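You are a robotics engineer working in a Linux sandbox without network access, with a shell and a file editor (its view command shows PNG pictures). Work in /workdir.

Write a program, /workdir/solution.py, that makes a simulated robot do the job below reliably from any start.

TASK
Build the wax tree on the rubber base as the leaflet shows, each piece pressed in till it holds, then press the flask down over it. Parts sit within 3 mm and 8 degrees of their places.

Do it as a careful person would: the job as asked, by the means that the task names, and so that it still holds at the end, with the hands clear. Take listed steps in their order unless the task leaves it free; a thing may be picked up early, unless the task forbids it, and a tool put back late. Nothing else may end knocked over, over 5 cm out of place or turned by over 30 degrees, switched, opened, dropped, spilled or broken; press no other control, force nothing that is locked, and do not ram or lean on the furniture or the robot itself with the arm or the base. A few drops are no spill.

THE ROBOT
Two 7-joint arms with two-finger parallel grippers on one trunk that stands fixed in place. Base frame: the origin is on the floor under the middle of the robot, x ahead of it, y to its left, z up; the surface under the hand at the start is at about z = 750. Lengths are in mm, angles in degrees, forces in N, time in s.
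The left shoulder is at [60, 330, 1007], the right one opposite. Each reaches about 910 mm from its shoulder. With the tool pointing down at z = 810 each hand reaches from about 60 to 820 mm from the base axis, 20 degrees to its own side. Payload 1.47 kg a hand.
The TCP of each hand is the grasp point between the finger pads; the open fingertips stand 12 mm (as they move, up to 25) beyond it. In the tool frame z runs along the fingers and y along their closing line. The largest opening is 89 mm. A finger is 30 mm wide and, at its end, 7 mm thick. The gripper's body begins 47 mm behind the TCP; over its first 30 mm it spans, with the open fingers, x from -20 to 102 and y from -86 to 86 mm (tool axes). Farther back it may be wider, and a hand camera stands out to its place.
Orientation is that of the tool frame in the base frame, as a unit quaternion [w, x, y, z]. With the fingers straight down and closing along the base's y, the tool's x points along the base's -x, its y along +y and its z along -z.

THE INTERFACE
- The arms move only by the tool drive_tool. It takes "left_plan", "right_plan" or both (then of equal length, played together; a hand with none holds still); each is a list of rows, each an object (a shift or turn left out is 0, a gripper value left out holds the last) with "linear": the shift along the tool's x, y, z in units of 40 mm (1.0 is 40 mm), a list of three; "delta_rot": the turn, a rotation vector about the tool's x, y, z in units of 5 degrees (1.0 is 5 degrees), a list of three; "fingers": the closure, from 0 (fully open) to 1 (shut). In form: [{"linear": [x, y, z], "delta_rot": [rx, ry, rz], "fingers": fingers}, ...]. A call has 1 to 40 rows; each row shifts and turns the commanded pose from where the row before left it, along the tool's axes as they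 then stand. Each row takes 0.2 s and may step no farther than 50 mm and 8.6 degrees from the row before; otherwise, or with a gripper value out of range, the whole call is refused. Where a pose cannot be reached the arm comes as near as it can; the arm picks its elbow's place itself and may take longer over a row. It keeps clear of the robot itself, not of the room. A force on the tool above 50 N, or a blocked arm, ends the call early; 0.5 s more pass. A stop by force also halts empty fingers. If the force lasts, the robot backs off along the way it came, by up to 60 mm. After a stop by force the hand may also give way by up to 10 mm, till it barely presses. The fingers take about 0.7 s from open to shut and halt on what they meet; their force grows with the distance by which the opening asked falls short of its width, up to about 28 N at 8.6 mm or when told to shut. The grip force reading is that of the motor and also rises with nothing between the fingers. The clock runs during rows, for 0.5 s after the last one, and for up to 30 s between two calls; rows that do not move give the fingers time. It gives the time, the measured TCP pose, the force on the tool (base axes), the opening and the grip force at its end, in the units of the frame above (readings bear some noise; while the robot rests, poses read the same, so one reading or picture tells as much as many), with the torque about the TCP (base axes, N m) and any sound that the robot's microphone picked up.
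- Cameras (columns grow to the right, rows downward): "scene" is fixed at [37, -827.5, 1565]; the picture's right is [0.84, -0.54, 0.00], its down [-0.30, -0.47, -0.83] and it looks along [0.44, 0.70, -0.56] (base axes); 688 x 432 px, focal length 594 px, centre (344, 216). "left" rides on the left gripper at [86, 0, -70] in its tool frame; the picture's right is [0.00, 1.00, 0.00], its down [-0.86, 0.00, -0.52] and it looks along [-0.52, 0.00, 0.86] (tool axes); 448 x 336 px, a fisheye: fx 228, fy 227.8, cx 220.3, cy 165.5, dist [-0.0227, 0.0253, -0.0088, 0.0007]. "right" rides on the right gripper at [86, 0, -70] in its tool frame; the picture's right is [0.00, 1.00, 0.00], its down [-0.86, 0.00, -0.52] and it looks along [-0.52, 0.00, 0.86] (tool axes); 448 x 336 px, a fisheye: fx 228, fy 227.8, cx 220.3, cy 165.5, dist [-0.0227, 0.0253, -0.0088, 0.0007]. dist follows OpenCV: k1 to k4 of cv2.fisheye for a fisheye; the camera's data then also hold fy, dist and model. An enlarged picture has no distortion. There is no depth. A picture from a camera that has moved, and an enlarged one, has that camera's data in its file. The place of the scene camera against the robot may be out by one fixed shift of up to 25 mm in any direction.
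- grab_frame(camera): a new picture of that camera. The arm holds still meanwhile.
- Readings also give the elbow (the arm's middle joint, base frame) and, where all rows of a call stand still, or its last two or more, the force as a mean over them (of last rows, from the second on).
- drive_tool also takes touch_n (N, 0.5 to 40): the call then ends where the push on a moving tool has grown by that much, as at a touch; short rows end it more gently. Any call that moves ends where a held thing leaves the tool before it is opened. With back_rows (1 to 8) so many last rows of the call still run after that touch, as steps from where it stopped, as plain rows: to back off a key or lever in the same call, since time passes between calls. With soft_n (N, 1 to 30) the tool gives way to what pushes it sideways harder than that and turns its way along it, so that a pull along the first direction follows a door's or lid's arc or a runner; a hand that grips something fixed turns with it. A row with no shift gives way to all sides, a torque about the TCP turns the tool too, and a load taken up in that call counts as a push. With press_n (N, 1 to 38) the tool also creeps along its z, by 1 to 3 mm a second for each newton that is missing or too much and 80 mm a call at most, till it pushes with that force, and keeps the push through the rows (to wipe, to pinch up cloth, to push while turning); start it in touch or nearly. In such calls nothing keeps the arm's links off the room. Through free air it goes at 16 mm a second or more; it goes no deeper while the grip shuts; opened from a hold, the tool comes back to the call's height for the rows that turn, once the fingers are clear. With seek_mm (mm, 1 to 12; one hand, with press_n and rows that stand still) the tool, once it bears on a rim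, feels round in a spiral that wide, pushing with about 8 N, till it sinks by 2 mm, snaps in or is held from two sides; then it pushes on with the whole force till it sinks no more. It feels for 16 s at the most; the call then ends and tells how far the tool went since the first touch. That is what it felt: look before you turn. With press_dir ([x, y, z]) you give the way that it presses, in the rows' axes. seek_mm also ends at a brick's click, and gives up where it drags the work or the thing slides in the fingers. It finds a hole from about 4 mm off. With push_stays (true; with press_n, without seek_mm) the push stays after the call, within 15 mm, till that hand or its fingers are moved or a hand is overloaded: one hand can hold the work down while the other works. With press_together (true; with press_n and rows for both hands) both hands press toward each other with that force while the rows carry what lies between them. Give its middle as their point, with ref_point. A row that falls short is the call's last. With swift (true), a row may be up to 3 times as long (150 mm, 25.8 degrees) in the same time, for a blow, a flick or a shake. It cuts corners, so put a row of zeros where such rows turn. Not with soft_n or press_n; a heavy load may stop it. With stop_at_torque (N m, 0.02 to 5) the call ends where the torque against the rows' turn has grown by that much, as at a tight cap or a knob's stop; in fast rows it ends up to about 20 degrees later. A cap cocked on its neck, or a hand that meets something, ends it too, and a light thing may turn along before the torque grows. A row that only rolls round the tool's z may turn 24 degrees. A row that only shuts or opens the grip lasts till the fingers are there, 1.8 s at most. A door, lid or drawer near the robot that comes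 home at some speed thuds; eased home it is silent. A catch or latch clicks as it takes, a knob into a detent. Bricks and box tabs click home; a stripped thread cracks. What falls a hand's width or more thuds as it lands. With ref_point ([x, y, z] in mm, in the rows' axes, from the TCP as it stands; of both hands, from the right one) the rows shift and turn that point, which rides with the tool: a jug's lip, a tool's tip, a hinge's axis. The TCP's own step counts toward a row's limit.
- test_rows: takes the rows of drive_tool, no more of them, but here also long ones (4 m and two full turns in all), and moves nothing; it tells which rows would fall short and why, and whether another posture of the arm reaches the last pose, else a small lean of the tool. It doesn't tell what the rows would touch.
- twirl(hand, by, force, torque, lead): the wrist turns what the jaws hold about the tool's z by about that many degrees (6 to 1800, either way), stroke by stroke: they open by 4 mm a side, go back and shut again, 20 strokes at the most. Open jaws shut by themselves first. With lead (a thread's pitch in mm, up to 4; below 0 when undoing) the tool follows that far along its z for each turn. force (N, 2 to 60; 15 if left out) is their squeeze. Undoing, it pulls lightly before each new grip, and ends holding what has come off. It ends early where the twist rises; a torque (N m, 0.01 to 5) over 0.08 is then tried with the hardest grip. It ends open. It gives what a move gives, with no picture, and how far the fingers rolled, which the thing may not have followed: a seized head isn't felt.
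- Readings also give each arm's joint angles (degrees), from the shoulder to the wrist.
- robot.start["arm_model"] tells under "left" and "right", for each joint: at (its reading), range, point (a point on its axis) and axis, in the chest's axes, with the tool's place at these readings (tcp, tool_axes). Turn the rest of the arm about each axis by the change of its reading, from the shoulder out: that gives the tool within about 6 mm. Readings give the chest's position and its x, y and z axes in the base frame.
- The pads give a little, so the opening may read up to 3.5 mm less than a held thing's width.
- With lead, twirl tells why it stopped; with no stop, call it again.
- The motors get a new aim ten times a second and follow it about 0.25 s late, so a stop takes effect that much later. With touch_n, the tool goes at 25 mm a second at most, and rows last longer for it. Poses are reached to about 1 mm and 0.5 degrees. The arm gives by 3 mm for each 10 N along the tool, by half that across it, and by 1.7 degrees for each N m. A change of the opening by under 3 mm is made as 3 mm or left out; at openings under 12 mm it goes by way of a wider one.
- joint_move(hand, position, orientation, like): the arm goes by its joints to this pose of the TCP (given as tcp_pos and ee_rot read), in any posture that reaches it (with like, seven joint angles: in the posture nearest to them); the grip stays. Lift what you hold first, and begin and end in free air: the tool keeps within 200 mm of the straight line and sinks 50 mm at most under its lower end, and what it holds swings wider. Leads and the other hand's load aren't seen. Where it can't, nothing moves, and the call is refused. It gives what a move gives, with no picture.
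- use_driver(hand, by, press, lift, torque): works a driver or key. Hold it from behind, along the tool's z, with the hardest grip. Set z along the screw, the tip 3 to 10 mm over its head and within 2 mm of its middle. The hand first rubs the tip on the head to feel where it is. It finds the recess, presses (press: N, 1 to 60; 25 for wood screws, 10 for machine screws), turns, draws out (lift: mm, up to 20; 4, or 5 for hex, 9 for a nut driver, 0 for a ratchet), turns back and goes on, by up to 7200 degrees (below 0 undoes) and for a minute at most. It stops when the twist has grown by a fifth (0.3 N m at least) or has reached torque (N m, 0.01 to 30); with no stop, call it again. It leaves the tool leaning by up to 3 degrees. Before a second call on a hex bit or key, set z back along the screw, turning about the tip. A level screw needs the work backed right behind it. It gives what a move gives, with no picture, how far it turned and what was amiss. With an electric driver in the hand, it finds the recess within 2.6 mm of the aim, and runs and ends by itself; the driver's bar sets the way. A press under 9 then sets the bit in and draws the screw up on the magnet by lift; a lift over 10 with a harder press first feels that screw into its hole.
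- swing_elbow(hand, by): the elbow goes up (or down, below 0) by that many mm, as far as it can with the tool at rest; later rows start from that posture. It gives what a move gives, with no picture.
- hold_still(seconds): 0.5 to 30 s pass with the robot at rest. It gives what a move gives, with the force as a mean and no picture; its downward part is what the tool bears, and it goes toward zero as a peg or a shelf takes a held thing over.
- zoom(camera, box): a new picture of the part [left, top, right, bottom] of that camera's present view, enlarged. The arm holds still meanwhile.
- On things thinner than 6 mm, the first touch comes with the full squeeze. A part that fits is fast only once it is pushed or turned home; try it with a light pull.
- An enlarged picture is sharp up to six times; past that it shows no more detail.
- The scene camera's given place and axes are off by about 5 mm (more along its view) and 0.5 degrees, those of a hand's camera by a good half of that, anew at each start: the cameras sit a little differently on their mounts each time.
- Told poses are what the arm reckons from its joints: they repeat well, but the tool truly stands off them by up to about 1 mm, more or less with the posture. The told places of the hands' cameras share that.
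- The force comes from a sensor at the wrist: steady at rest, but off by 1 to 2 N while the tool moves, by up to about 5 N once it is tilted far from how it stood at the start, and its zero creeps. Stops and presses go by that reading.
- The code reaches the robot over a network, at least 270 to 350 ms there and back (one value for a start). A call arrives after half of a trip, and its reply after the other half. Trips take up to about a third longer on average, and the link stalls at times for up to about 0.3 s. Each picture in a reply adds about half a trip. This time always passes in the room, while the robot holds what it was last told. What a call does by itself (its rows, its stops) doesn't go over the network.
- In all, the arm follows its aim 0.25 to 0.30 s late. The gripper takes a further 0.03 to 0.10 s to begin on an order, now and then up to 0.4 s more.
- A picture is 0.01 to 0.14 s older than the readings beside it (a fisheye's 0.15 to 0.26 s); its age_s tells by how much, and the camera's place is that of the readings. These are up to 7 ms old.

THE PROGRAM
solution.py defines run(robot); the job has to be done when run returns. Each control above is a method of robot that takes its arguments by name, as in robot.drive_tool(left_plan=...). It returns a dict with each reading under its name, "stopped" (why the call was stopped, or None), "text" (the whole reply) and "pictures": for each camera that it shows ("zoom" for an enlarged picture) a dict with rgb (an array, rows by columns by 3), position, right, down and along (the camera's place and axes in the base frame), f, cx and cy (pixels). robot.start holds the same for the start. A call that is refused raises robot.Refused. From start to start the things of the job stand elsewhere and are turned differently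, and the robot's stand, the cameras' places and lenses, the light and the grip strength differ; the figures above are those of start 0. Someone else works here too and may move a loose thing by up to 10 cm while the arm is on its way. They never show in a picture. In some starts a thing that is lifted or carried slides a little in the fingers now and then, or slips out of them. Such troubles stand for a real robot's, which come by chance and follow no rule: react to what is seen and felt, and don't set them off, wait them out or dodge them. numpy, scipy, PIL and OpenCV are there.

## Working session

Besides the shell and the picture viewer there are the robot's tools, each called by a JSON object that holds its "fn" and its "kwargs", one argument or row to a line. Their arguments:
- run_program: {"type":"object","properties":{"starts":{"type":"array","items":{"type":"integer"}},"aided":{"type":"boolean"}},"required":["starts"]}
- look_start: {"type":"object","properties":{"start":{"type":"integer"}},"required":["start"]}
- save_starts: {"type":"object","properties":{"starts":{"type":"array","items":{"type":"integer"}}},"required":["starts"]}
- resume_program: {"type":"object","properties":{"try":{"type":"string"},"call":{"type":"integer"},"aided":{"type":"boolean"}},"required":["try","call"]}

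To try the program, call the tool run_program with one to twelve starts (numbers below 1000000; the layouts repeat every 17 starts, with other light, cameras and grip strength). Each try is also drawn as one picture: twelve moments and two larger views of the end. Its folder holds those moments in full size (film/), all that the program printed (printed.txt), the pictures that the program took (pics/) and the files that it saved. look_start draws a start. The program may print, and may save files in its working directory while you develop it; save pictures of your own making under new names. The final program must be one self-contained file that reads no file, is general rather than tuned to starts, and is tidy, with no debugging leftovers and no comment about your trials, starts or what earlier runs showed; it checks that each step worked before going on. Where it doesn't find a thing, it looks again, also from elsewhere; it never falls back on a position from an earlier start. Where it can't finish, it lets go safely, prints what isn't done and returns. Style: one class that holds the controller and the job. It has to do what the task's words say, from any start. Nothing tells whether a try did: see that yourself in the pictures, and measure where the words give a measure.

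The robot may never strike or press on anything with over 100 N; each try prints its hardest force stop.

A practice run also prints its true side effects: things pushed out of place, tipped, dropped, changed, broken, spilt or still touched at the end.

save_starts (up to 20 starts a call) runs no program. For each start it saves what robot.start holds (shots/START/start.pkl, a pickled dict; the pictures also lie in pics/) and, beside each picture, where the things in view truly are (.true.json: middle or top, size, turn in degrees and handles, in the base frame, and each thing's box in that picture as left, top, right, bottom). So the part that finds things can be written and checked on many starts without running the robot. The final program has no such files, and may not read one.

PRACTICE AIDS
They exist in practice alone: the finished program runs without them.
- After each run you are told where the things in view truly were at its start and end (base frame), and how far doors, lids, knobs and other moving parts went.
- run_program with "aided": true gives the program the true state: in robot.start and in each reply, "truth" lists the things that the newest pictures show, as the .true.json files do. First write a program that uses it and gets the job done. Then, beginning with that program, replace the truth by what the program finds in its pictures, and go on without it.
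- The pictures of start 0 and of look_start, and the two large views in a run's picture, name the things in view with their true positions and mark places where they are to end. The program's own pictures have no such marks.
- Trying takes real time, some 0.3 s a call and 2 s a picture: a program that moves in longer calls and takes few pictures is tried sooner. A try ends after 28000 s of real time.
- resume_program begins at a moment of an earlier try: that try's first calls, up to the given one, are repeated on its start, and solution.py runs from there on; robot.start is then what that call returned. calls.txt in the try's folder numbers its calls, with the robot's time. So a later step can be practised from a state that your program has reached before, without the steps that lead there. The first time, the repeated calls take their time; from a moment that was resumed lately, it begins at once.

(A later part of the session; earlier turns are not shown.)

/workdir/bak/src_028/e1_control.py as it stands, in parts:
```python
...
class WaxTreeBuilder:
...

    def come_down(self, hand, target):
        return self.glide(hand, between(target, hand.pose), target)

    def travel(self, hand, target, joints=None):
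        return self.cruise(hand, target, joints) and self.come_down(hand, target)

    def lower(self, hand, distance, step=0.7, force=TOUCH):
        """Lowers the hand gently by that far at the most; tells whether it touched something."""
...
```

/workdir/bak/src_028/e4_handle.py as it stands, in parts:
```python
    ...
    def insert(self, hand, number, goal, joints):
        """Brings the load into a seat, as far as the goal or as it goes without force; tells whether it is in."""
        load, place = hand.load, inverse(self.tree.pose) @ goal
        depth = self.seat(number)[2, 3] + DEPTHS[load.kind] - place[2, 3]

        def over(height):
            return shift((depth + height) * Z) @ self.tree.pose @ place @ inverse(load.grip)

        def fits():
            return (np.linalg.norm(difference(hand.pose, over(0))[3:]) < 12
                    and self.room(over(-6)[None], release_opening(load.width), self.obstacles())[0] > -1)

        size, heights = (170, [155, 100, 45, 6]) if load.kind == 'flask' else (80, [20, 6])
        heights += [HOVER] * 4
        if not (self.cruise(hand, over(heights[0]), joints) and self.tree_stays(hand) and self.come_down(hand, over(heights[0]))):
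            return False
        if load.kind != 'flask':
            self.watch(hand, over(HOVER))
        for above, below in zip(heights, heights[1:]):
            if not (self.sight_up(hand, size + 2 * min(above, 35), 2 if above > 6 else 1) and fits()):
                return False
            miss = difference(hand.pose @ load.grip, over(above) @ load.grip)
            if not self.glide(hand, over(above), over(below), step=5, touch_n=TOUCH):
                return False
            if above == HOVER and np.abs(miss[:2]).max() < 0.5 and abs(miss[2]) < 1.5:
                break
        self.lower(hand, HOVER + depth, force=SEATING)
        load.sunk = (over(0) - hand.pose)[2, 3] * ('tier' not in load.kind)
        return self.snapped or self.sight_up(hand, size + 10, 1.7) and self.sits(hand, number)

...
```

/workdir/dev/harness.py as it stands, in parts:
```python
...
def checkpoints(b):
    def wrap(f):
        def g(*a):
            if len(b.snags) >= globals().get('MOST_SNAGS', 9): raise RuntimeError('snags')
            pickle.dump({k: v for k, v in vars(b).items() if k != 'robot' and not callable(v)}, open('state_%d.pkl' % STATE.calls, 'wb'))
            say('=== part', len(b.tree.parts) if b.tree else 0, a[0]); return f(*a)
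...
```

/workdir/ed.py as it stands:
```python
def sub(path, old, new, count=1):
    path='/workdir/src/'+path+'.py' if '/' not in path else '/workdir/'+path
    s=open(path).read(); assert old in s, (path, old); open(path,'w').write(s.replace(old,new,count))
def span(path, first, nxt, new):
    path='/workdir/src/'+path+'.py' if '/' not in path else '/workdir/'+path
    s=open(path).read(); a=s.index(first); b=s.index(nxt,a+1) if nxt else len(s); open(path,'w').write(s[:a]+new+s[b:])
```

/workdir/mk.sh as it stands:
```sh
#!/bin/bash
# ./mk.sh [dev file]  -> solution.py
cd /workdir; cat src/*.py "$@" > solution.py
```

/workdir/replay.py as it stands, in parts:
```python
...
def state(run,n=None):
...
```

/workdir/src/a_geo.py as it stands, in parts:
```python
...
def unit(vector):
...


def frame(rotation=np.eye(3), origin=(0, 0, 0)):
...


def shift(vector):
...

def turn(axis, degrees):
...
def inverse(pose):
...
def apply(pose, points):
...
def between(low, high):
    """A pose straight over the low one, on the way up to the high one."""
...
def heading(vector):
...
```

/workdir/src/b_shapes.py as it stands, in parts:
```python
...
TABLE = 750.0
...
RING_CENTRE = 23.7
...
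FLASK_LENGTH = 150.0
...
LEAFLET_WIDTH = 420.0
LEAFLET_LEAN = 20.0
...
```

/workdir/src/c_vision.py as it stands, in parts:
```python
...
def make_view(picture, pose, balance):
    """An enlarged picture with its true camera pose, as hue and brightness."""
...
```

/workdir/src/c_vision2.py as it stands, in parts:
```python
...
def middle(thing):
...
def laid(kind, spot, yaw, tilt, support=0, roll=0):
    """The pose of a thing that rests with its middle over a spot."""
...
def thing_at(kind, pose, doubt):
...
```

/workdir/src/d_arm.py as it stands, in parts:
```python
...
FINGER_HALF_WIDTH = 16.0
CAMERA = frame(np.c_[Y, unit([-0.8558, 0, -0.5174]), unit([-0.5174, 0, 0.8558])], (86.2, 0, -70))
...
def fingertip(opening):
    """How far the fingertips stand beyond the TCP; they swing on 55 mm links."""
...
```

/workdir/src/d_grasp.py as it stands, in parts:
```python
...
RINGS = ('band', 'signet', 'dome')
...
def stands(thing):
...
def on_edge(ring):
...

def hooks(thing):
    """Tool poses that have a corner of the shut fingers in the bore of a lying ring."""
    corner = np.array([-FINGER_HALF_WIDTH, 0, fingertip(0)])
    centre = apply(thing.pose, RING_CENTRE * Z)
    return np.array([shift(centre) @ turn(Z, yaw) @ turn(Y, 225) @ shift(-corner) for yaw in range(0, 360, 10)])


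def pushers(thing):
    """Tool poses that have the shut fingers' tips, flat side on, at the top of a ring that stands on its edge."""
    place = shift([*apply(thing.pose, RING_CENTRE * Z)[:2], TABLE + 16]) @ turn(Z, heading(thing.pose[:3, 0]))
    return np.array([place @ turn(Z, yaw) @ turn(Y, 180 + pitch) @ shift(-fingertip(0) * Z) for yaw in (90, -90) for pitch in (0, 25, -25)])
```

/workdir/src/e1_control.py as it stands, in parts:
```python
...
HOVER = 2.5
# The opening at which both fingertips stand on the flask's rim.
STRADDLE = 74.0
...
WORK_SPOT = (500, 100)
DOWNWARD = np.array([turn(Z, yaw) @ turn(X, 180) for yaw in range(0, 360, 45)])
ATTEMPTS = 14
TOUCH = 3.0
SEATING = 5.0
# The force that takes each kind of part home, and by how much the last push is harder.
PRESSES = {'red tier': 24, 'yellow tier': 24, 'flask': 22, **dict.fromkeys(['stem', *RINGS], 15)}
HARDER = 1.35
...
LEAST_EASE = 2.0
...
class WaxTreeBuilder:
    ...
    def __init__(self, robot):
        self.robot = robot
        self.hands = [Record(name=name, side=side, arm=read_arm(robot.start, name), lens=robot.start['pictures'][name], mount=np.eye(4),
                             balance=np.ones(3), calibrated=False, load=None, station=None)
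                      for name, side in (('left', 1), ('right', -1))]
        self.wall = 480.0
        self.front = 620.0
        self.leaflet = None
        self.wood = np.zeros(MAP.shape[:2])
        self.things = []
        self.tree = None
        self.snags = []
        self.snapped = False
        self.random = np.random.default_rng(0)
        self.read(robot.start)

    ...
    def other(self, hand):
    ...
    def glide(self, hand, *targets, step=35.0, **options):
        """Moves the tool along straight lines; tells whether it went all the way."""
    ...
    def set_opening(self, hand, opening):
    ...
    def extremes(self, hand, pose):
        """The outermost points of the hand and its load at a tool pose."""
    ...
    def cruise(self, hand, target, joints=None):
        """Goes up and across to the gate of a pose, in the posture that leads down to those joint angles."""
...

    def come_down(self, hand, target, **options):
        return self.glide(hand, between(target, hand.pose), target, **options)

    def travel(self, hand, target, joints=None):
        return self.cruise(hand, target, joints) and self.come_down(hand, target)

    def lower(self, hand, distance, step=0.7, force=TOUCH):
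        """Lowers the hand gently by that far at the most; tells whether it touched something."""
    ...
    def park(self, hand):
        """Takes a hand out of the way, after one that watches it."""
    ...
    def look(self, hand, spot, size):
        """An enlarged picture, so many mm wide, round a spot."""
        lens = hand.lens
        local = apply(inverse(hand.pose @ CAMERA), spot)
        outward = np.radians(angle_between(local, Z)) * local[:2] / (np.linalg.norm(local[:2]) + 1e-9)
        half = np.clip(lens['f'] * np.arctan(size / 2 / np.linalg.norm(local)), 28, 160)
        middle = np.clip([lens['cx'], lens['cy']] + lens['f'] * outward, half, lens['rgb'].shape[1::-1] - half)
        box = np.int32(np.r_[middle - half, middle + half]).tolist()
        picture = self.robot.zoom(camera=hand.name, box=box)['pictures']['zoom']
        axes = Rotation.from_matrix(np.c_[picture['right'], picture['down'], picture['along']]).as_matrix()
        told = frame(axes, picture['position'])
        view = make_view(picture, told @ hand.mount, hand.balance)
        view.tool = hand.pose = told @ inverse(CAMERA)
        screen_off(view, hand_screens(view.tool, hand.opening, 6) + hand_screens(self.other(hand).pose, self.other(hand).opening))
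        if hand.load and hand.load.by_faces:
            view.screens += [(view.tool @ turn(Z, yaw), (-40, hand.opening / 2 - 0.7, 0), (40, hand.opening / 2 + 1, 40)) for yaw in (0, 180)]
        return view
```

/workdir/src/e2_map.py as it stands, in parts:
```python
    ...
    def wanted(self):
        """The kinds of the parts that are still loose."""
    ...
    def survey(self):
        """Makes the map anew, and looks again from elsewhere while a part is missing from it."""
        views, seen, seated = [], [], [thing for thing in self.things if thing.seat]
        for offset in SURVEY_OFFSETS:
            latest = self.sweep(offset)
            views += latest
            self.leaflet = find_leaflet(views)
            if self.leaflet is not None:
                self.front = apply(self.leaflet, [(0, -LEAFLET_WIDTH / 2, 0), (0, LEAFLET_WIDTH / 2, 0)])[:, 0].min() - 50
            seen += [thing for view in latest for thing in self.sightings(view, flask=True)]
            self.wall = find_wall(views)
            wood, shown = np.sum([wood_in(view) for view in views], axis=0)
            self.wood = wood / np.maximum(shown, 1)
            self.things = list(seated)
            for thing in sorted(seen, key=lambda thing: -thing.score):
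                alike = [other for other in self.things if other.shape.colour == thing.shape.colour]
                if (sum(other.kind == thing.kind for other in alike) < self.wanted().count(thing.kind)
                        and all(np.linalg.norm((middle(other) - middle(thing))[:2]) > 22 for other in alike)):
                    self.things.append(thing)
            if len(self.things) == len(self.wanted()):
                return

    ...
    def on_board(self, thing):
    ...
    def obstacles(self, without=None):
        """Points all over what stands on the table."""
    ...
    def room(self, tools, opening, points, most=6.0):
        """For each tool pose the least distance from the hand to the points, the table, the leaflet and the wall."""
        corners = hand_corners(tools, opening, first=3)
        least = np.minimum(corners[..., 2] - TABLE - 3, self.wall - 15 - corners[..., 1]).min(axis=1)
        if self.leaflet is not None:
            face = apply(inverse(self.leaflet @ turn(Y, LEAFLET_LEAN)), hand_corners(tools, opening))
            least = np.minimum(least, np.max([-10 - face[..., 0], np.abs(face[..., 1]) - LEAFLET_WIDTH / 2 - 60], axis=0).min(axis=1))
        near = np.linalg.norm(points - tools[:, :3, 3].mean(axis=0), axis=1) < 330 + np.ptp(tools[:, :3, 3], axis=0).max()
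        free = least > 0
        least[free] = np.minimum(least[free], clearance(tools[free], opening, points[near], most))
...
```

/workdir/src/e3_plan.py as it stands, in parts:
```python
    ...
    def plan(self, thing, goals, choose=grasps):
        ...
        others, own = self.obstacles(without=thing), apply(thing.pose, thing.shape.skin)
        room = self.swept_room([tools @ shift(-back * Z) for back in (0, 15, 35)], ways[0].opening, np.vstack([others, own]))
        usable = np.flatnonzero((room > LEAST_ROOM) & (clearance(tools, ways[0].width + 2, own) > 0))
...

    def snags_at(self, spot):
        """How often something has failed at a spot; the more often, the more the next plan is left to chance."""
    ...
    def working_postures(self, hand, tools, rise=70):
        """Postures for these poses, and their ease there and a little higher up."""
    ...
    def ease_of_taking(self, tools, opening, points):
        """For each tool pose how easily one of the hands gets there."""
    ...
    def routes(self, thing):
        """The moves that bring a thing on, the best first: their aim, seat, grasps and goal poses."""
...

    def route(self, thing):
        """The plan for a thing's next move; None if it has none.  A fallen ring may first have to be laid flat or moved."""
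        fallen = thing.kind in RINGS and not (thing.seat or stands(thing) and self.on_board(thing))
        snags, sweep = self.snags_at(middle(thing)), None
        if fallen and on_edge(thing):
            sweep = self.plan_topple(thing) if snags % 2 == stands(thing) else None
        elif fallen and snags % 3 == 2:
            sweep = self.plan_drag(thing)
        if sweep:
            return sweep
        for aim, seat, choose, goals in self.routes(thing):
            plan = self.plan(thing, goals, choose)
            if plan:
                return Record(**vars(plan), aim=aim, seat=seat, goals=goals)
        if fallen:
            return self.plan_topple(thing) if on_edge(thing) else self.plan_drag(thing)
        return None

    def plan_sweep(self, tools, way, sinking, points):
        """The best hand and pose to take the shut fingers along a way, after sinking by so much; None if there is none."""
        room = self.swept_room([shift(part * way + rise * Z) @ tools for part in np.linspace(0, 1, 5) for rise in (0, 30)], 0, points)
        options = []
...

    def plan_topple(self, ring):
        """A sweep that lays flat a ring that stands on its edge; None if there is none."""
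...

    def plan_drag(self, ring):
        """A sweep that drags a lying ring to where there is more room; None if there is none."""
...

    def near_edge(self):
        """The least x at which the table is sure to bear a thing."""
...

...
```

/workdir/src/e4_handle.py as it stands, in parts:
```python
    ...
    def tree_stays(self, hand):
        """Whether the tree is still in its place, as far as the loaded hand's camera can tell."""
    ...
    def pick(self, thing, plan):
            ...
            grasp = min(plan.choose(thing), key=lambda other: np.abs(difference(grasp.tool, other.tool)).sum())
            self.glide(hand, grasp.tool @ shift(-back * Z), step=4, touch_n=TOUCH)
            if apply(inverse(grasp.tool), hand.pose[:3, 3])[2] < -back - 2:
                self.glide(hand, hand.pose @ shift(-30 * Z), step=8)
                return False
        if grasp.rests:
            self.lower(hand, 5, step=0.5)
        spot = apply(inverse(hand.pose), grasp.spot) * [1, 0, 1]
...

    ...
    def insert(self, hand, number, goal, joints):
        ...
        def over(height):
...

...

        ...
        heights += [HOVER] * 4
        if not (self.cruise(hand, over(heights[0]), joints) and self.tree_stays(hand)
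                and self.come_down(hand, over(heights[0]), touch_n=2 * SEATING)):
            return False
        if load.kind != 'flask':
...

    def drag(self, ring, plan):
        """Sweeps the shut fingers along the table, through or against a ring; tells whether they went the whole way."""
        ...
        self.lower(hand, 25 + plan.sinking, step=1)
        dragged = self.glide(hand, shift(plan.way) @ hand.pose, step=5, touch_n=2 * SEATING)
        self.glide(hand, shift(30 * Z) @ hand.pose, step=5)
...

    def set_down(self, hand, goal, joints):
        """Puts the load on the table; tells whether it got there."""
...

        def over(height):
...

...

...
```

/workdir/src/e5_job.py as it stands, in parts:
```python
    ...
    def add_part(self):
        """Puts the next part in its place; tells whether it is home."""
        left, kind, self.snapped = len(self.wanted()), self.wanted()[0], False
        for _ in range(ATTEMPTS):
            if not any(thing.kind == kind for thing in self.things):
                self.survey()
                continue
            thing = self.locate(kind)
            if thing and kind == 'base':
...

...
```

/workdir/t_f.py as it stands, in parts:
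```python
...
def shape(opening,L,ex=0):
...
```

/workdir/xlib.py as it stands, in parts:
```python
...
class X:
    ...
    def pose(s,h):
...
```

```bash
cd /workdir; cat > /tmp/e.py <<'EOF'
from ed import *
sub('e1_control', "balance=np.ones(3), calibrated=False,", "bias=np.zeros(3), balance=np.ones(3), calibrated=False,")
sub('e1_control', '''        told = frame(axes, picture['position'])
        view = make_view(picture, told @ hand.mount, hand.balance)
        view.tool = hand.pose = told @ inverse(CAMERA)
''', '''        # A picture's data tell the hand's pose more finely than the readings do, but with a bias against them.
        told = frame(axes, picture['position']) @ inverse(CAMERA)
        hand.bias += 0.4 * ((told - hand.pose)[:3, 3] - hand.bias)
        hand.pose = shift(-hand.bias) @ told
        view = make_view(picture, hand.pose @ CAMERA @ hand.mount, hand.balance)
        view.tool = hand.pose
''')
span('e1_control', '    def come_down(self, hand, target', '    def travel(self', '''    def come_down(self, hand, target):
        """Goes from its gate to a pose, with care where things may be in the way."""
        if self.extremes(hand, target)[:, 2].min() > TABLE + FLASK_LENGTH + 20:
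            return self.glide(hand, between(target, hand.pose), target)
        return self.glide(hand, between(target, hand.pose)) and self.glide(hand, target, touch_n=BUMP)

''')
sub('e1_control', 'SEATING = 5.0\n', 'SEATING = 5.0\nBUMP = 10.0\n')
sub('e4_handle', '''        if not (self.cruise(hand, over(heights[0]), joints) and self.tree_stays(hand)
                and self.come_down(hand, over(heights[0]), touch_n=2 * SEATING)):
''', '''        if not (self.cruise(hand, over(heights[0]), joints) and self.tree_stays(hand) and self.come_down(hand, over(heights[0]))):
''')
sub('e4_handle', 'step=5, touch_n=2 * SEATING)', 'step=5, touch_n=BUMP)')
sub('e4_handle', '''            self.glide(hand, grasp.tool @ shift(-back * Z), step=4, touch_n=TOUCH)
            if apply(inverse(grasp.tool), hand.pose[:3, 3])[2] < -back - 2:
''', '''            touched = not self.glide(hand, grasp.tool @ shift(-back * Z), step=4, touch_n=TOUCH)
            if apply(inverse(grasp.tool), hand.pose[:3, 3])[2] < -back - (2 if touched else 5):
''')
sub('e4_handle', "self.lower(hand, 5, step=0.5)", "self.lower(hand, 6, step=0.5)")
sub('e3_plan', "[tools @ shift(-back * Z) for back in (0, 15, 35)]", "[shift(rise * Z) @ tools @ shift(-back * Z) for back, rise in ((0, 0), (15, 0), (35, 0), (45, 40))]")
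sub('e3_plan', "for rise in (0, 30)]", "for rise in (0, 30, 60)]")
EOF
PYTHONPATH=.:$PYTHONPATH python3 /tmp/e.py; ./mk.sh dev/harness.py; cat > /tmp/t.py <<'EOF'
from replay import *
b=state('042_start32',57); t=[t for t in b.things if t.kind=='stem'][0]
L=inverse(b.leaflet @ turn(Y, LEAFLET_LEAN))
print(b.leaflet[:3,3], heading(b.leaflet[:3,0]), middle(t), apply(L, middle(t)), apply(L,apply(t.pose,t.shape.skin))[:,0].max())
EOF
PYTHONPATH=.:$PYTHONPATH python3 /tmp/t.py; grep -n "def find_leaflet" -A32 src/c_vision2.py
```

```text
[718. 145. 750.] 0.0 [710.43  54.14 756.31] [ -9.27 -90.86   3.34] -2.8715637167507566
183:def find_leaflet(views):
184-    """The pose of the middle of the leaflet's lower edge, x pointing into it; None where it doesn't show."""
185-    best, found = 0.08, None
186-    depths, sides = np.arange(520, 1000, 3.0), np.arange(-500, 800, 5.0)
187-    for yaw in range(-30, 31, 2):
188-        spots = apply(turn(Z, yaw), np.dstack(np.broadcast_arrays(depths[:, None], sides, TABLE)))
189-        steps = cv2.blur(np.float32(brightness_steps(views, spots, turn(Z, yaw)[:3, 0])), (int(LEAFLET_WIDTH / 5), 1),
190-                         borderType=cv2.BORDER_CONSTANT)
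191-        if steps.max() > best:
192-            best, found = steps.max(), shift(spots.reshape(-1, 3)[steps.argmax()]) @ turn(Z, yaw)
193-    return found
194-
195-
196-def find_wall(views):
197-    """The y of the table's left edge, where the wall stands, or of as much of the table as shows."""
198-    sides = np.arange(440, 640, 2.0)
199-    spots = np.dstack(np.broadcast_arrays(np.arange(500, 880, 5.0), sides[:, None], TABLE))
200-    steps = np.percentile(brightness_steps(views, spots, Y), 25, axis=1)
201-    return sides[steps.argmax()] - 4 if steps.max() > 0.08 else sides[-1]
202-
203-
204-MAP_CELL = 3.0
205-MAP = np.dstack(np.broadcast_arrays(np.arange(200, 950, MAP_CELL)[:, None], np.arange(-450, 680, MAP_CELL), TABLE + BOARD_HEIGHT))
206-
207-
208-def find_base(view):
209-    """The base, where a black disc of its size shows best on the table."""
210-    pixels = project(view, MAP)[0]
211-    shown = in_picture(view, pixels) * sample(np.float32(view.free), pixels)
212-    black = shown * sample(likeness(view, 'black'), pixels)
213-    radius = MAP_CELL * np.hypot(*np.mgrid[-24:25, -24:25])
214-    inside, around = (np.float32(zone / zone.sum()) for zone in (radius < 50, (radius > 58) & (radius < 72)))
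215-    disc = cv2.filter2D(black, -1, inside) - cv2.filter2D(black + 0.7 * (1 - shown), -1, around)
```

```bash
cd /workdir; cat > /tmp/e.py <<'EOF'
from ed import *
span('d_grasp', 'def hooks(thing):', 'def pushers(thing):', '''def hooks(thing, way):
    """Tool poses that have a corner of the shut fingers in a lying ring's bore, or behind the lying stem's top, to draw it along a way."""
    corner = np.array([-FINGER_HALF_WIDTH, 0, fingertip(0)])
    spot = apply(thing.pose, RING_CENTRE * Z) + (5 * Z - 4 * unit(way)) * (thing.kind == 'stem')
    return np.array([shift(spot) @ turn(Z, yaw) @ turn(Y, pitch) @ shift(-corner) for pitch in (225, 237) for yaw in range(0, 360, 10)])


''')
sub('e2_map', '''            least = np.minimum(least, np.max([-10 - face[..., 0], np.abs(face[..., 1]) - LEAFLET_WIDTH / 2 - 60], axis=0).min(axis=1))
''', '''            margins = np.where(np.arange(face.shape[1]) < face.shape[1] - corners.shape[1], 2, 10)
            least = np.minimum(least, np.maximum(-margins - face[..., 0], np.abs(face[..., 1]) - LEAFLET_WIDTH / 2 - 60).min(axis=1))
''')
sub('e2_map', '''        views, seen, seated = [], [], [thing for thing in self.things if thing.seat]
''', '''        views, seen, known = [], [], self.things
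''')
sub('e2_map', '''            self.things = list(seated)
            for thing in sorted(seen, key=lambda thing: -thing.score):
''', '''            self.things = [thing for thing in known if thing.seat]
            for thing in sorted(seen, key=lambda thing: -thing.score) + known:
''')
span('e3_plan', '    def route(self, thing):', '    def plan_sweep(self', '''    def route(self, thing):
        """The plan for a thing's next move; None if it has none.  A ring or the stem may first have to be laid flat or drawn out."""
        ring, snags, sweep = thing.kind in RINGS, self.snags_at(middle(thing)), None
        fallen = not (thing.seat or stands(thing) and self.on_board(thing)) if ring else thing.kind == 'stem' and not stands(thing)
        if fallen and ring and on_edge(thing):
            sweep = self.plan_topple(thing) if snags % 2 == stands(thing) else None
        elif fallen and ring and snags % 3 == 2:
            sweep = self.plan_drag(thing)
        if sweep:
            return sweep
        for aim, seat, choose, goals in self.routes(thing):
            plan = self.plan(thing, goals, choose)
            if plan:
                return Record(**vars(plan), aim=aim, seat=seat, goals=goals)
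        if fallen:
            return self.plan_topple(thing) if ring and on_edge(thing) else self.plan_drag(thing)
        return None

''')
span('e3_plan', '    def plan_drag(self, ring):', '    def near_edge(self', '''    def plan_drag(self, thing):
        """A sweep that drags a lying ring, or rolls the stem, to where there is more room; None if there is none."""
        points = self.obstacles(without=thing)
        yaws = heading(thing.pose[:3, 2]) + np.array([90, -90]) if thing.kind == 'stem' else range(0, 360, 15)
        ways = np.array([apply(turn(Z, yaw), length * X) for yaw in yaws for length in (40, 70, 100, 140, 180)])
        paths = apply(thing.pose, RING_CENTRE * Z) + ways[:, None] * np.linspace(0, 1, 25)[:, None]
        gaps = self.gaps(paths, points)
        clear = (gaps.min(axis=1) > min(gaps[0, 0] - 1, 20)) & (paths[:, -1, 0] > min(self.near_edge(), paths[0, 0, 0]))
        ways, ends = ways[clear], paths[clear, -1]
        merit = [np.mean(self.ease_of_taking(shift(end + 20 * Z) @ DOWNWARD, 28, points) > LEAST_EASE)
                 - np.linalg.norm(end[:2] - WORK_SPOT) / 500 - np.linalg.norm(way) / 1000 for way, end in zip(ways, ends)]
        plans = (self.plan_sweep(hooks(thing, way), way, HOOKING.get(thing.kind, 10), points) for way in ways[np.argsort(merit)[::-1]])
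        return next(filter(None, plans), None)

''')
sub('e1_control', "# The opening at which both", "# A finger's corner sinks to the table in a thin ring, but only so much below its aim where it would jam.\nHOOKING = {'band': 0.5, 'stem': 2}\n# The opening at which both")
sub('e1_control', "ATTEMPTS = 14", "ATTEMPTS = 20")
span('e4_handle', '    def drag(self, ring, plan):', '    def set_down(self', '''    def drag(self, thing, plan):
        """Sweeps the shut fingers along the table, through or against a thing; tells whether they went the whole way."""
        hand = plan.hand
        self.park(self.other(hand))
        if not self.cruise(hand, plan.tool, plan.taking):
            return False
        self.set_opening(hand, 0)
        if not self.come_down(hand, shift(25 * Z) @ plan.tool):
            return False
        self.lower(hand, 25 + plan.sinking, step=1)
        dragged = self.glide(hand, shift(plan.way) @ hand.pose, step=5, touch_n=BUMP)
        self.glide(hand, shift(30 * Z) @ hand.pose, step=5)
        thing.pose = shift((hand.pose - plan.tool)[:3, 3] * [1, 1, 0] * (not stands(thing))) @ thing.pose
        return dragged

''')
sub('e5_job', '''        left, kind, self.snapped = len(self.wanted()), self.wanted()[0], False
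        for _ in range(ATTEMPTS):
            if not any(thing.kind == kind for thing in self.things):
                self.survey()
                continue
''', '''        left, kind, snags, self.snapped = len(self.wanted()), self.wanted()[0], len(self.snags), False
        for _ in range(ATTEMPTS):
            if len(self.snags) > snags + 1 or not any(thing.kind == kind for thing in self.things):
                snags = len(self.snags)
                self.survey()
                continue
''')
EOF
PYTHONPATH=.:$PYTHONPATH python3 /tmp/e.py; sed -i "s/globals().get('MOST_SNAGS', 9)/globals().get('MOST_SNAGS', 14)/" dev/harness.py; ./mk.sh dev/harness.py; cat > /tmp/t.py <<'EOF'
from replay import *
import time
b=state('042_start32',57); t=[t for t in b.things if t.kind=='stem'][0]
t.pose=shift((0,0,0))@t.pose
for k in range(2):
    t0=time.time(); p=b.route(t); print(time.time()-t0)
    if p: print(p.aim, p.hand.name, getattr(p,'way',None), p.tool if p.aim=='drag' else p.grasp.tool, p.taking, p.merit)
    t.pose=shift((-8,0,0))@t.pose
EOF
PYTHONPATH=.:$PYTHONPATH python3 /tmp/t.py; grep -n "def thing_at" -B2 -A12 src/c_vision*.py
```

```text
2.154304027557373
0.5599596500396729
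table left None [[ -0.97  -0.02   0.26 696.84]
 [ -0.01   1.     0.    54.05]
 [ -0.26   0.    -0.97 777.16]
 [  0.     0.     0.     1.  ]] [   1.08   54.07   33.4    80.14  -47.1    45.4  -127.7 ] 11.108571552732737
src/c_vision2.py-32-
src/c_vision2.py-33-
src/c_vision2.py:34:def thing_at(kind, pose, doubt):
src/c_vision2.py-35-    showing = sunk(SHAPES[kind], PEG_DEPTH) if kind == 'band' and pose[2, 2] > 0.7 else SHAPES[kind]
src/c_vision2.py-36-    return Record(kind=kind, shape=SHAPES[kind], score=0.0, seat=None, **vars(body([(showing, np.eye(4))], pose, doubt)))
src/c_vision2.py-37-
src/c_vision2.py-38-
src/c_vision2.py-39-def patches(view, colour):
src/c_vision2.py-40-    """The patches of a colour that have the size of a part, as masks."""
src/c_vision2.py-41-    scale = project(view, at_height(view, np.array(view.size[::-1]) / 2, TABLE))[1] / view.f
src/c_vision2.py-42-    share = likeness(view, colour) * view.free
src/c_vision2.py-43-    coloured = share > {'blue': 0.15, 'yellow': 0.2}.get(colour, 0.4)
src/c_vision2.py-44-    gap = 12 if colour == 'yellow' else 4
src/c_vision2.py-45-    count, labels = cv2.connectedComponents(cv2.dilate(np.uint8(coloured), np.ones((int(gap / scale) + 1,) * 2)))
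src/c_vision2.py-46-    masks = (coloured & (labels == label) for label in range(1, count))
```

```bash
cd /workdir; cat > /tmp/t.py <<'EOF'
from replay import *
b=state('042_start32',57); t=[t for t in b.things if t.kind=='stem'][0]
pts=b.obstacles(without=t)
way=np.array([-40.,0,0]); T=hooks(t,way)
for k in range(len(T)):
    r=b.room(T[k:k+1],0,pts)[0]
    if r>-8: print(k, T[k][:3,2], '%.1f'%r, [ '%.0f'%b.working_postures(h,T[k:k+1])[1][0] for h in b.hands], b.room((shift(way)@T[k:k+1]),0,pts))
print(heading(t.pose[:3,2]), [ (o.kind, np.int32(middle(o))) for o in b.things if np.linalg.norm(middle(o)-middle(t))<200])
EOF
PYTHONPATH=.:$PYTHONPATH python3 /tmp/t.py
```

```text
50 [ 0.64 -0.54 -0.54] -4.0 ['19', '-20'] [6.]
51 [ 0.73 -0.42 -0.54] -2.9 ['7', '15'] [6.]
52 [ 0.79 -0.29 -0.54] -3.1 ['7', '23'] [6.]
53 [ 0.83 -0.15 -0.54] -2.8 ['19', '23'] [6.]
54 [ 0.84 -0.   -0.54] -2.0 ['22', '23'] [6.]
55 [ 0.83  0.15 -0.54] -2.8 ['22', '22'] [6.]
56 [ 0.79  0.29 -0.54] -3.1 ['23', '15'] [6.]
57 [ 0.73  0.42 -0.54] -2.9 ['23', '19'] [6.]
58 [ 0.64  0.54 -0.54] -4.0 ['24', '15'] [6.]
-89.13219453701281 [('signet', array([603, 178, 753], dtype=int32)), ('stem', array([710,  54, 756], dtype=int32)), ('signet', array([640, -20, 753], dtype=int32)), ('signet', array([515,  63, 753], dtype=int32))]
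```

```bash
cd /workdir; sed -i 's/for pitch in (225, 237)/for pitch in (225, 235, 244)/' src/d_grasp.py; ./mk.sh dev/harness.py; cat > /tmp/t.py <<'EOF'
from replay import *
import time
b=state('042_start32',57); t=[t for t in b.things if t.kind=='stem'][0]
t0=time.time(); p=b.route(t); print(time.time()-t0)
if p: print(p.aim, p.hand.name, getattr(p,'way',None), p.tool if p.aim=='drag' else p.grasp.tool, p.taking, p.merit)
# rings against the leaflet
for kind in ('signet','dome','band'):
  for yaw in (0,90,180):
    r=thing_at(kind, laid(kind, np.array([0,0,0.]), yaw, 90), 1)
    P=apply(r.pose,r.shape.points); r.pose=shift([714-P[:,0].max(), 150-middle(r)[1], TABLE-P[:,2].min()])@r.pose
    b.things.append(r); p=b.route(r); b.things.pop()
    print(kind,yaw,middle(r),np.round(r.pose[:3,2]), p and (p.aim,p.hand.name, getattr(p,'way',None), (p.tool if p.aim=='drag' else p.grasp.tool)[:3,2]))
EOF
PYTHONPATH=.:$PYTHONPATH python3 /tmp/t.py
```

```text
1.1707911491394043
drag left [-139.98   -2.12    0.  ] [[  0.34   0.64   0.69 703.18]
 [  0.28  -0.77   0.58  41.01]
 [  0.9    0.    -0.44 786.29]
 [  0.     0.     0.     1.  ]] [ 39.88  59.48  -0.46  73.11 -76.11  65.2  127.16] 4.5
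signet 0 [695.6  150.   754.95] [1. 0. 0.] ('drag', 'left', array([-135.23,  -36.23,    0.  ]), array([ 0.63,  0.53, -0.57]))
signet 90 [703.8  150.   754.95] [0. 1. 0.] ('drag', 'left', array([-135.23,  -36.23,    0.  ]), array([ 0.63,  0.53, -0.57]))
signet 180 [695.6  150.   754.95] [-1.  0.  0.] ('drag', 'left', array([-121.24,  -70.  ,    0.  ]), array([ 0.7 ,  0.12, -0.71]))
dome 0 [696.3 150.  756. ] [1. 0. 0.] ('drag', 'left', array([-135.23,  -36.23,    0.  ]), array([ 0.63,  0.53, -0.57]))
dome 90 [703.65 150.   756.  ] [0. 1. 0.] ('drag', 'left', array([-135.23,  -36.23,    0.  ]), array([ 0.63,  0.53, -0.57]))
dome 180 [696.3 150.  756. ] [-1.  0.  0.] ('drag', 'left', array([-121.24,  -70.  ,    0.  ]), array([ 0.7 ,  0.12, -0.71]))
band 0 [697.15 150.   752.7 ] [1. 0. 0.] ('drag', 'left', array([-135.23,  -36.23,    0.  ]), array([ 0.71,  0.41, -0.57]))
band 90 [704.  150.  752.7] [0. 1. 0.] ('drag', 'left', array([-135.23,  -36.23,    0.  ]), array([ 0.63,  0.53, -0.57]))
band 180 [697.15 150.   752.7 ] [-1.  0.  0.] ('table', 'left', None, array([ 0.21, -0.  , -0.98]))
```

```bash
cd /workdir; cat > /tmp/e.py <<'EOF'
from ed import *
span('d_grasp', 'def hooks(thing, way):', 'def pushers(thing):', '''def hooks(thing, way):
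    """Tool poses that have a corner of the shut fingers in a lying ring's bore, or behind the lying stem's top, to draw it along a way."""
    corner, spot, yaws = np.array([-FINGER_HALF_WIDTH, 0, fingertip(0)]), apply(thing.pose, RING_CENTRE * Z), range(0, 360, 10)
    if thing.kind == 'stem':
        spot, yaws = spot + 5 * Z - 4 * unit(way), heading(way) + np.array([0, -10, 10, -20, 20])
    return np.array([shift(spot) @ turn(Z, yaw) @ turn(Y, pitch) @ shift(-corner) for pitch in (225, 235, 244) for yaw in yaws])


''')
EOF
PYTHONPATH=.:$PYTHONPATH python3 /tmp/e.py; ./mk.sh dev/harness.py; PYTHONPATH=.:$PYTHONPATH python3 /tmp/t.py | head -5; cp -r src bak/src_043
```

```text
0.9588637351989746
drag right [-99.99  -1.51   0.  ] [[  0.44   0.02   0.9  699.72]
 [  0.01  -1.     0.01  50.27]
 [  0.9    0.    -0.44 786.29]
 [  0.     0.     0.     1.  ]] [  10.72   58.09   35.5    88.96 -129.71   52.83  125.55] 4.5
```

{"fn": "run_program", "kwargs": {
  "starts": [32,33,36,37,38,39]
}}

```text
start 32: the program ran to its end; ended at 1941 s after 970 calls; force stops 0; side effects: none; picture: runs/044_start32/film.png
truly, at the start (base frame, mm): rubber sprue base middle [377.0, 83.0, 762.0], turned -158.0 degrees; wax stem middle [662.0, 105.0, 756.0], turned 82.0 degrees; red wax tier middle [504.0, 150.0, 778.0], turned -93.0 degrees; wax band middle [353.0, -25.0, 772.0], turned -90.0 degrees; wax band middle [393.0, -73.0, 772.0], turned -90.0 degrees; wax band middle [433.0, -25.0, 772.0], turned -90.0 degrees; wax band middle [473.0, -73.0, 772.0], turned -90.0 degrees; wax band middle [513.0, -25.0, 772.0], turned -90.0 degrees; yellow wax tier middle [310.0, 267.0, 773.0], turned -31.0 degrees; wax signet middle [376.0, -188.0, 753.0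], turned 30.0 degrees; wax signet middle [514.0, 64.0, 753.0], turned -56.0 degrees; wax signet middle [461.0, -178.0, 753.0], turned 86.0 degrees; wax signet middle [640.0, -19.0, 753.0], turned -141.0 degrees; wax signet middle [603.0, 178.0, 753.0], turned 108.0 degrees; wax dome middle [642.0, 245.0, 754.0], turned 89.0 degrees; perforated flask middle [605.0, -233.0, 794.0], turned 24.0 degrees
truly, at the end (base frame, mm): 
The tree is built and the flask is pressed down over it.

start 33: the program ran to its end; ended at 6158 s after 2853 calls; force stops 0; side effects: none; picture: runs/044_start33/film.png
truly, at the start (base frame, mm): rubber sprue base middle [602.0, 124.0, 762.0], turned -171.0 degrees; wax stem middle [417.0, 192.0, 756.0], turned 114.0 degrees; red wax tier middle [555.0, 377.0, 784.0], turned 114.0 degrees; wax band middle [485.0, -26.0, 772.0], turned -90.0 degrees; wax band middle [525.0, -74.0, 772.0], turned -90.0 degrees; wax band middle [565.0, -26.0, 772.0], turned -90.0 degrees; wax band middle [605.0, -74.0, 772.0], turned -90.0 degrees; wax band middle [645.0, -26.0, 772.0], turned -90.0 degrees; yellow wax tier middle [594.0, 230.0, 781.0], turned -168.0 degrees; wax signet middle [450.0, -141.0, 753.0], turned 166.0 degrees; wax signet middle [423.0, 101.0, 753.0], turned 4.0 degrees; wax signet middle [420.0, 0.0, 753.0], turned -20.0 degrees; wax signet middle [494.0, 81.0, 753.0], turned -21.0 degrees; wax signet middle [478.0, 204.0, 753.0], turned 92.0 degrees; wax dome middle [573.0, -137.0, 754.0], turned -165.0 degrees; perforated flask middle [694.0, -229.0, 794.0], turned 30.0 degrees
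truly, at the end (base frame, mm): rubber sprue base middle [605.0, 123.0, 762.0], turned -173.0 degrees; wax stem middle [605.0, 123.0, 778.0], turned -99.0 degrees; red wax tier middle [603.0, 125.0, 816.0], turned 55.0 degrees; wax band middle [632.0, 124.0, 811.0], turned -87.0 degrees; wax band middle [614.0, 98.0, 811.0], turned -91.0 degrees; wax band middle [613.0, 149.0, 811.0], turned -87.0 degrees; wax band middle [583.0, 107.0, 811.0], turned 89.0 degrees; wax band middle [583.0, 138.0, 811.0], turned 92.0 degrees; yellow wax tier middle [606.0, 121.0, 857.0], turned -161.0 degrees; wax signet middle [583.0, 138.0, 859.0], turned 92.0 degrees; wax signet middle [632.0, 124.0, 859.0], turned 91.0 degrees; wax signet middle [614.0, 98.0, 859.0], turned 91.0 degrees; wax signet middle [583.0, 107.0, 859.0], turned 90.0 degrees; wax signet middle [613.0, 149.0, 859.0], turned 93.0 degrees; wax dome middle [608.0, 135.0, 883.0], turned -18.0 degrees; perforated flask middle [694.0, -229.0, 794.0], turned 30.0 degrees
Not done; still to be put in: dome, flask

start 36: the program ran to its end; ended at 2605 s after 1242 calls; force stops 0; side effects: none; picture: runs/044_start36/film.png
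truly, at the start (base frame, mm): rubber sprue base middle [749.0, 255.0, 762.0], turned 171.0 degrees; wax stem middle [608.0, 224.0, 756.0], turned -63.0 degrees; red wax tier middle [565.0, 505.0, 778.0], turned -116.0 degrees; wax band middle [535.0, 124.0, 772.0], turned -90.0 degrees; wax band middle [575.0, 76.0, 772.0], turned -90.0 degrees; wax band middle [615.0, 124.0, 772.0], turned -90.0 degrees; wax band middle [655.0, 76.0, 772.0], turned -90.0 degrees; wax band middle [695.0, 124.0, 772.0], turned -90.0 degrees; yellow wax tier middle [621.0, 399.0, 787.0], turned 151.0 degrees; wax signet middle [613.0, -10.0, 753.0], turned -133.0 degrees; wax signet middle [538.0, 268.0, 753.0], turned 53.0 degrees; wax signet middle [486.0, 72.0, 753.0], turned 125.0 degrees; wax signet middle [493.0, -12.0, 753.0], turned -159.0 degrees; wax signet middle [563.0, 200.0, 753.0], turned 164.0 degrees; wax dome middle [552.0, -29.0, 754.0], turned 12.0 degrees; perforated flask middle [819.0, -90.0, 794.0], turned -133.0 degrees
truly, at the end (base frame, mm): rubber sprue base middle [753.0, 267.0, 762.0], turned 170.0 degrees; wax stem middle [753.0, 267.0, 778.0], turned 121.0 degrees; red wax tier middle [755.0, 265.0, 816.0], turned -131.0 degrees; wax band middle [776.0, 281.0, 811.0], turned -58.0 degrees; wax band middle [747.0, 293.0, 812.0], turned -56.0 degrees; wax band middle [774.0, 249.0, 811.0], turned -59.0 degrees; wax band middle [726.0, 269.0, 811.0], turned -58.0 degrees; wax band middle [743.0, 242.0, 811.0], turned 116.0 degrees; yellow wax tier middle [752.0, 263.0, 857.0], turned 157.0 degrees; wax signet middle [727.0, 268.0, 859.0], turned 122.0 degrees; wax signet middle [743.0, 241.0, 858.0], turned 120.0 degrees; wax signet middle [777.0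, 280.0, 859.0], turned -59.0 degrees; wax signet middle [747.0, 292.0, 859.0], turned 122.0 degrees; wax signet middle [774.0, 248.0, 858.0], turned 120.0 degrees; wax dome middle [754.0, 265.0, 890.0], turned 120.0 degrees; perforated flask middle [753.0, 264.0, 843.0], turned -122.0 degrees
Not done; still to be put in: flask

start 37: the program ran to its end; ended at 1806 s after 911 calls; force stops 0; side effects: none; picture: runs/044_start37/film.png
truly, at the start (base frame, mm): rubber sprue base middle [655.0, 166.0, 762.0], turned -7.0 degrees; wax stem middle [627.0, 263.0, 756.0], turned -87.0 degrees; red wax tier middle [456.0, 454.0, 778.0], turned -132.0 degrees; wax band middle [435.0, 74.0, 772.0], turned -90.0 degrees; wax band middle [475.0, 26.0, 772.0], turned -90.0 degrees; wax band middle [515.0, 74.0, 772.0], turned -90.0 degrees; wax band middle [555.0, 26.0, 772.0], turned -90.0 degrees; wax band middle [595.0, 74.0, 772.0], turned -90.0 degrees; yellow wax tier middle [475.0, 275.0, 773.0], turned -91.0 degrees; wax signet middle [380.0, -58.0, 753.0], turned 74.0 degrees; wax signet middle [699.0, -199.0, 753.0], turned 83.0 degrees; wax signet middle [384.0, 187.0, 753.0], turned -139.0 degrees; wax signet middle [515.0, -27.0, 753.0], turned 111.0 degrees; wax dome middle [694.0, 316.0, 754.0], turned 32.0 degrees; perforated flask middle [633.0, -89.0, 794.0], turned 146.0 degrees; pattern board middle [535.0, 50.0, 757.0], turned -90.0 degrees
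truly, at the end (base frame, mm): rubber sprue base middle [658.0, 164.0, 762.0], turned -6.0 degrees; wax stem middle [658.0, 164.0, 778.0], turned 81.0 degrees; red wax tier middle [659.0, 162.0, 816.0], turned -160.0 degrees; wax band middle [666.0, 190.0, 811.0], turned 93.0 degrees; wax band middle [667.0, 139.0, 811.0], turned -90.0 degrees; wax band middle [685.0, 165.0, 811.0], turned -88.0 degrees; wax band middle [636.0, 179.0, 811.0], turned 95.0 degrees; wax band middle [637.0, 148.0, 811.0], turned -91.0 degrees; yellow wax tier middle [661.0, 164.0, 857.0], turned -89.0 degrees; wax signet middle [636.0, 179.0, 859.0], turned 93.0 degrees; wax signet middle [637.0, 148.0, 859.0], turned 88.0 degrees; wax signet middle [666.0, 190.0, 859.0], turned 92.0 degrees; wax signet middle [685.0, 165.0, 859.0], turned 92.0 degrees; wax signet middle [667.0, 139.0, 859.0], turned 90.0 degrees; wax dome middle [658.0, 164.0, 890.0], turned 91.0 degrees; perforated flask middle [658.0, 164.0, 833.0], turned -59.0 degrees
truly, parts that move: white order box lid flap turns from 90 (shut) to 0 (open) degrees: 0 at the start, 0 to 0 on the way, 0 at the end; white order box left side turns from 90 (shut) to 0 (open) degrees: 0 at the start, 0 to 0 on the way, 0 at the end; white order box right lid wing turns from 90 (shut) to 0 (open) degrees: 0 at the start, 0 to 0 on the way, 0 at the end
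The tree is built and the flask is pressed down over it.

start 38: the program ran to its end; ended at 1741 s after 892 calls; force stops 0; side effects: none; picture: runs/044_start38/film.png
truly, at the start (base frame, mm): rubber sprue base middle [628.0, 33.0, 762.0], turned -95.0 degrees; wax stem middle [429.0, 141.0, 756.0], turned -71.0 degrees; red wax tier middle [416.0, 213.0, 778.0], turned 101.0 degrees; wax band middle [488.0, -70.0, 772.0], turned -95.0 degrees; wax band middle [523.0, -122.0, 772.0], turned -95.0 degrees; wax band middle [568.0, -78.0, 772.0], turned -95.0 degrees; wax band middle [603.0, -129.0, 772.0], turned -95.0 degrees; wax band middle [647.0, -85.0, 772.0], turned -95.0 degrees; yellow wax tier middle [659.0, 360.0, 778.0], turned 12.0 degrees; wax signet middle [432.0, 62.0, 753.0], turned -54.0 degrees; wax signet middle [517.0, 113.0, 753.0], turned 95.0 degrees; wax signet middle [537.0, 11.0, 753.0], turned -30.0 degrees; wax signet middle [461.0, -268.0, 753.0], turned -35.0 degrees; wax signet middle [736.0, 98.0, 753.0], turned 84.0 degrees; wax dome middle [473.0, -196.0, 754.0], turned 137.0 degrees; perforated flask middle [650.0, -259.0, 794.0], turned -138.0 degrees
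truly, at the end (base frame, mm): rubber sprue base middle [631.0, 32.0, 762.0], turned -94.0 degrees; wax stem middle [631.0, 32.0, 778.0], turned 79.0 degrees; red wax tier middle [628.0, 33.0, 816.0], turned 58.0 degrees; wax band middle [657.0, 34.0, 811.0], turned 94.0 degrees; wax band middle [641.0, 7.0, 811.0], turned -87.0 degrees; wax band middle [637.0, 58.0, 811.0], turned -84.0 degrees; wax band middle [610.0, 14.0, 811.0], turned 92.0 degrees; wax band middle [608.0, 46.0, 811.0], turned -84.0 degrees; yellow wax tier middle [631.0, 34.0, 857.0], turned -14.0 degrees; wax signet middle [637.0, 58.0, 859.0], turned 96.0 degrees; wax signet middle [657.0, 34.0, 859.0], turned -86.0 degrees; wax signet middle [641.0, 7.0, 859.0], turned 93.0 degrees; wax signet middle [610.0, 14.0, 859.0], turned 92.0 degrees; wax signet middle [608.0, 46.0, 859.0], turned 95.0 degrees; wax dome middle [631.0, 32.0, 890.0], turned 95.0 degrees; perforated flask middle [631.0, 32.0, 833.0], turned -71.0 degrees
The tree is built and the flask is pressed down over it.

start 39: the program ran to its end; ended at 1840 s after 952 calls; force stops 0; side effects: none; picture: runs/044_start39/film.png
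truly, at the start (base frame, mm): rubber sprue base middle [688.0, 179.0, 762.0], turned -13.0 degrees; wax stem middle [570.0, 157.0, 756.0], turned -30.0 degrees; red wax tier middle [750.0, 386.0, 784.0], turned 158.0 degrees; wax band middle [485.0, 24.0, 772.0], turned -90.0 degrees; wax band middle [525.0, -24.0, 772.0], turned -90.0 degrees; wax band middle [565.0, 24.0, 772.0], turned -90.0 degrees; wax band middle [605.0, -24.0, 772.0], turned -90.0 degrees; wax band middle [645.0, 24.0, 772.0], turned -90.0 degrees; yellow wax tier middle [477.0, 169.0, 773.0], turned 70.0 degrees; wax signet middle [691.0, -189.0, 753.0], turned 60.0 degrees; wax signet middle [445.0, -105.0, 753.0], turned 2.0 degrees; wax signet middle [563.0, 228.0, 753.0], turned 152.0 degrees; wax signet middle [715.0, 67.0, 753.0], turned -72.0 degrees; wax signet middle [563.0, 100.0, 753.0], turned 72.0 degrees; wax dome middle [480.0, 82.0, 754.0], turned 12.0 degrees; perforated flask middle [560.0, -142.0, 794.0], turned -167.0 degrees
truly, at the end (base frame, mm): rubber sprue base middle [693.0, 173.0, 762.0], turned -16.0 degrees; wax stem middle [693.0, 173.0, 778.0], turned 78.0 degrees; red wax tier middle [691.0, 172.0, 816.0], turned 125.0 degrees; wax band middle [720.0, 173.0, 811.0], turned -91.0 degrees; wax band middle [701.0, 147.0, 811.0], turned -91.0 degrees; wax band middle [702.0, 199.0, 811.0], turned -89.0 degrees; wax band middle [671.0, 189.0, 811.0], turned 90.0 degrees; wax band middle [671.0, 158.0, 811.0], turned -95.0 degrees; yellow wax tier middle [691.0, 175.0, 857.0], turned 53.0 degrees; wax signet middle [671.0, 189.0, 859.0], turned 89.0 degrees; wax signet middle [701.0, 147.0, 859.0], turned 88.0 degrees; wax signet middle [702.0, 199.0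, 859.0], turned 91.0 degrees; wax signet middle [671.0, 158.0, 859.0], turned 87.0 degrees; wax signet middle [720.0, 173.0, 859.0], turned -90.0 degrees; wax dome middle [693.0, 173.0, 890.0], turned 89.0 degrees; perforated flask middle [693.0, 173.0, 833.0], turned 177.0 degrees
The tree is built and the flask is pressed down over it.
```

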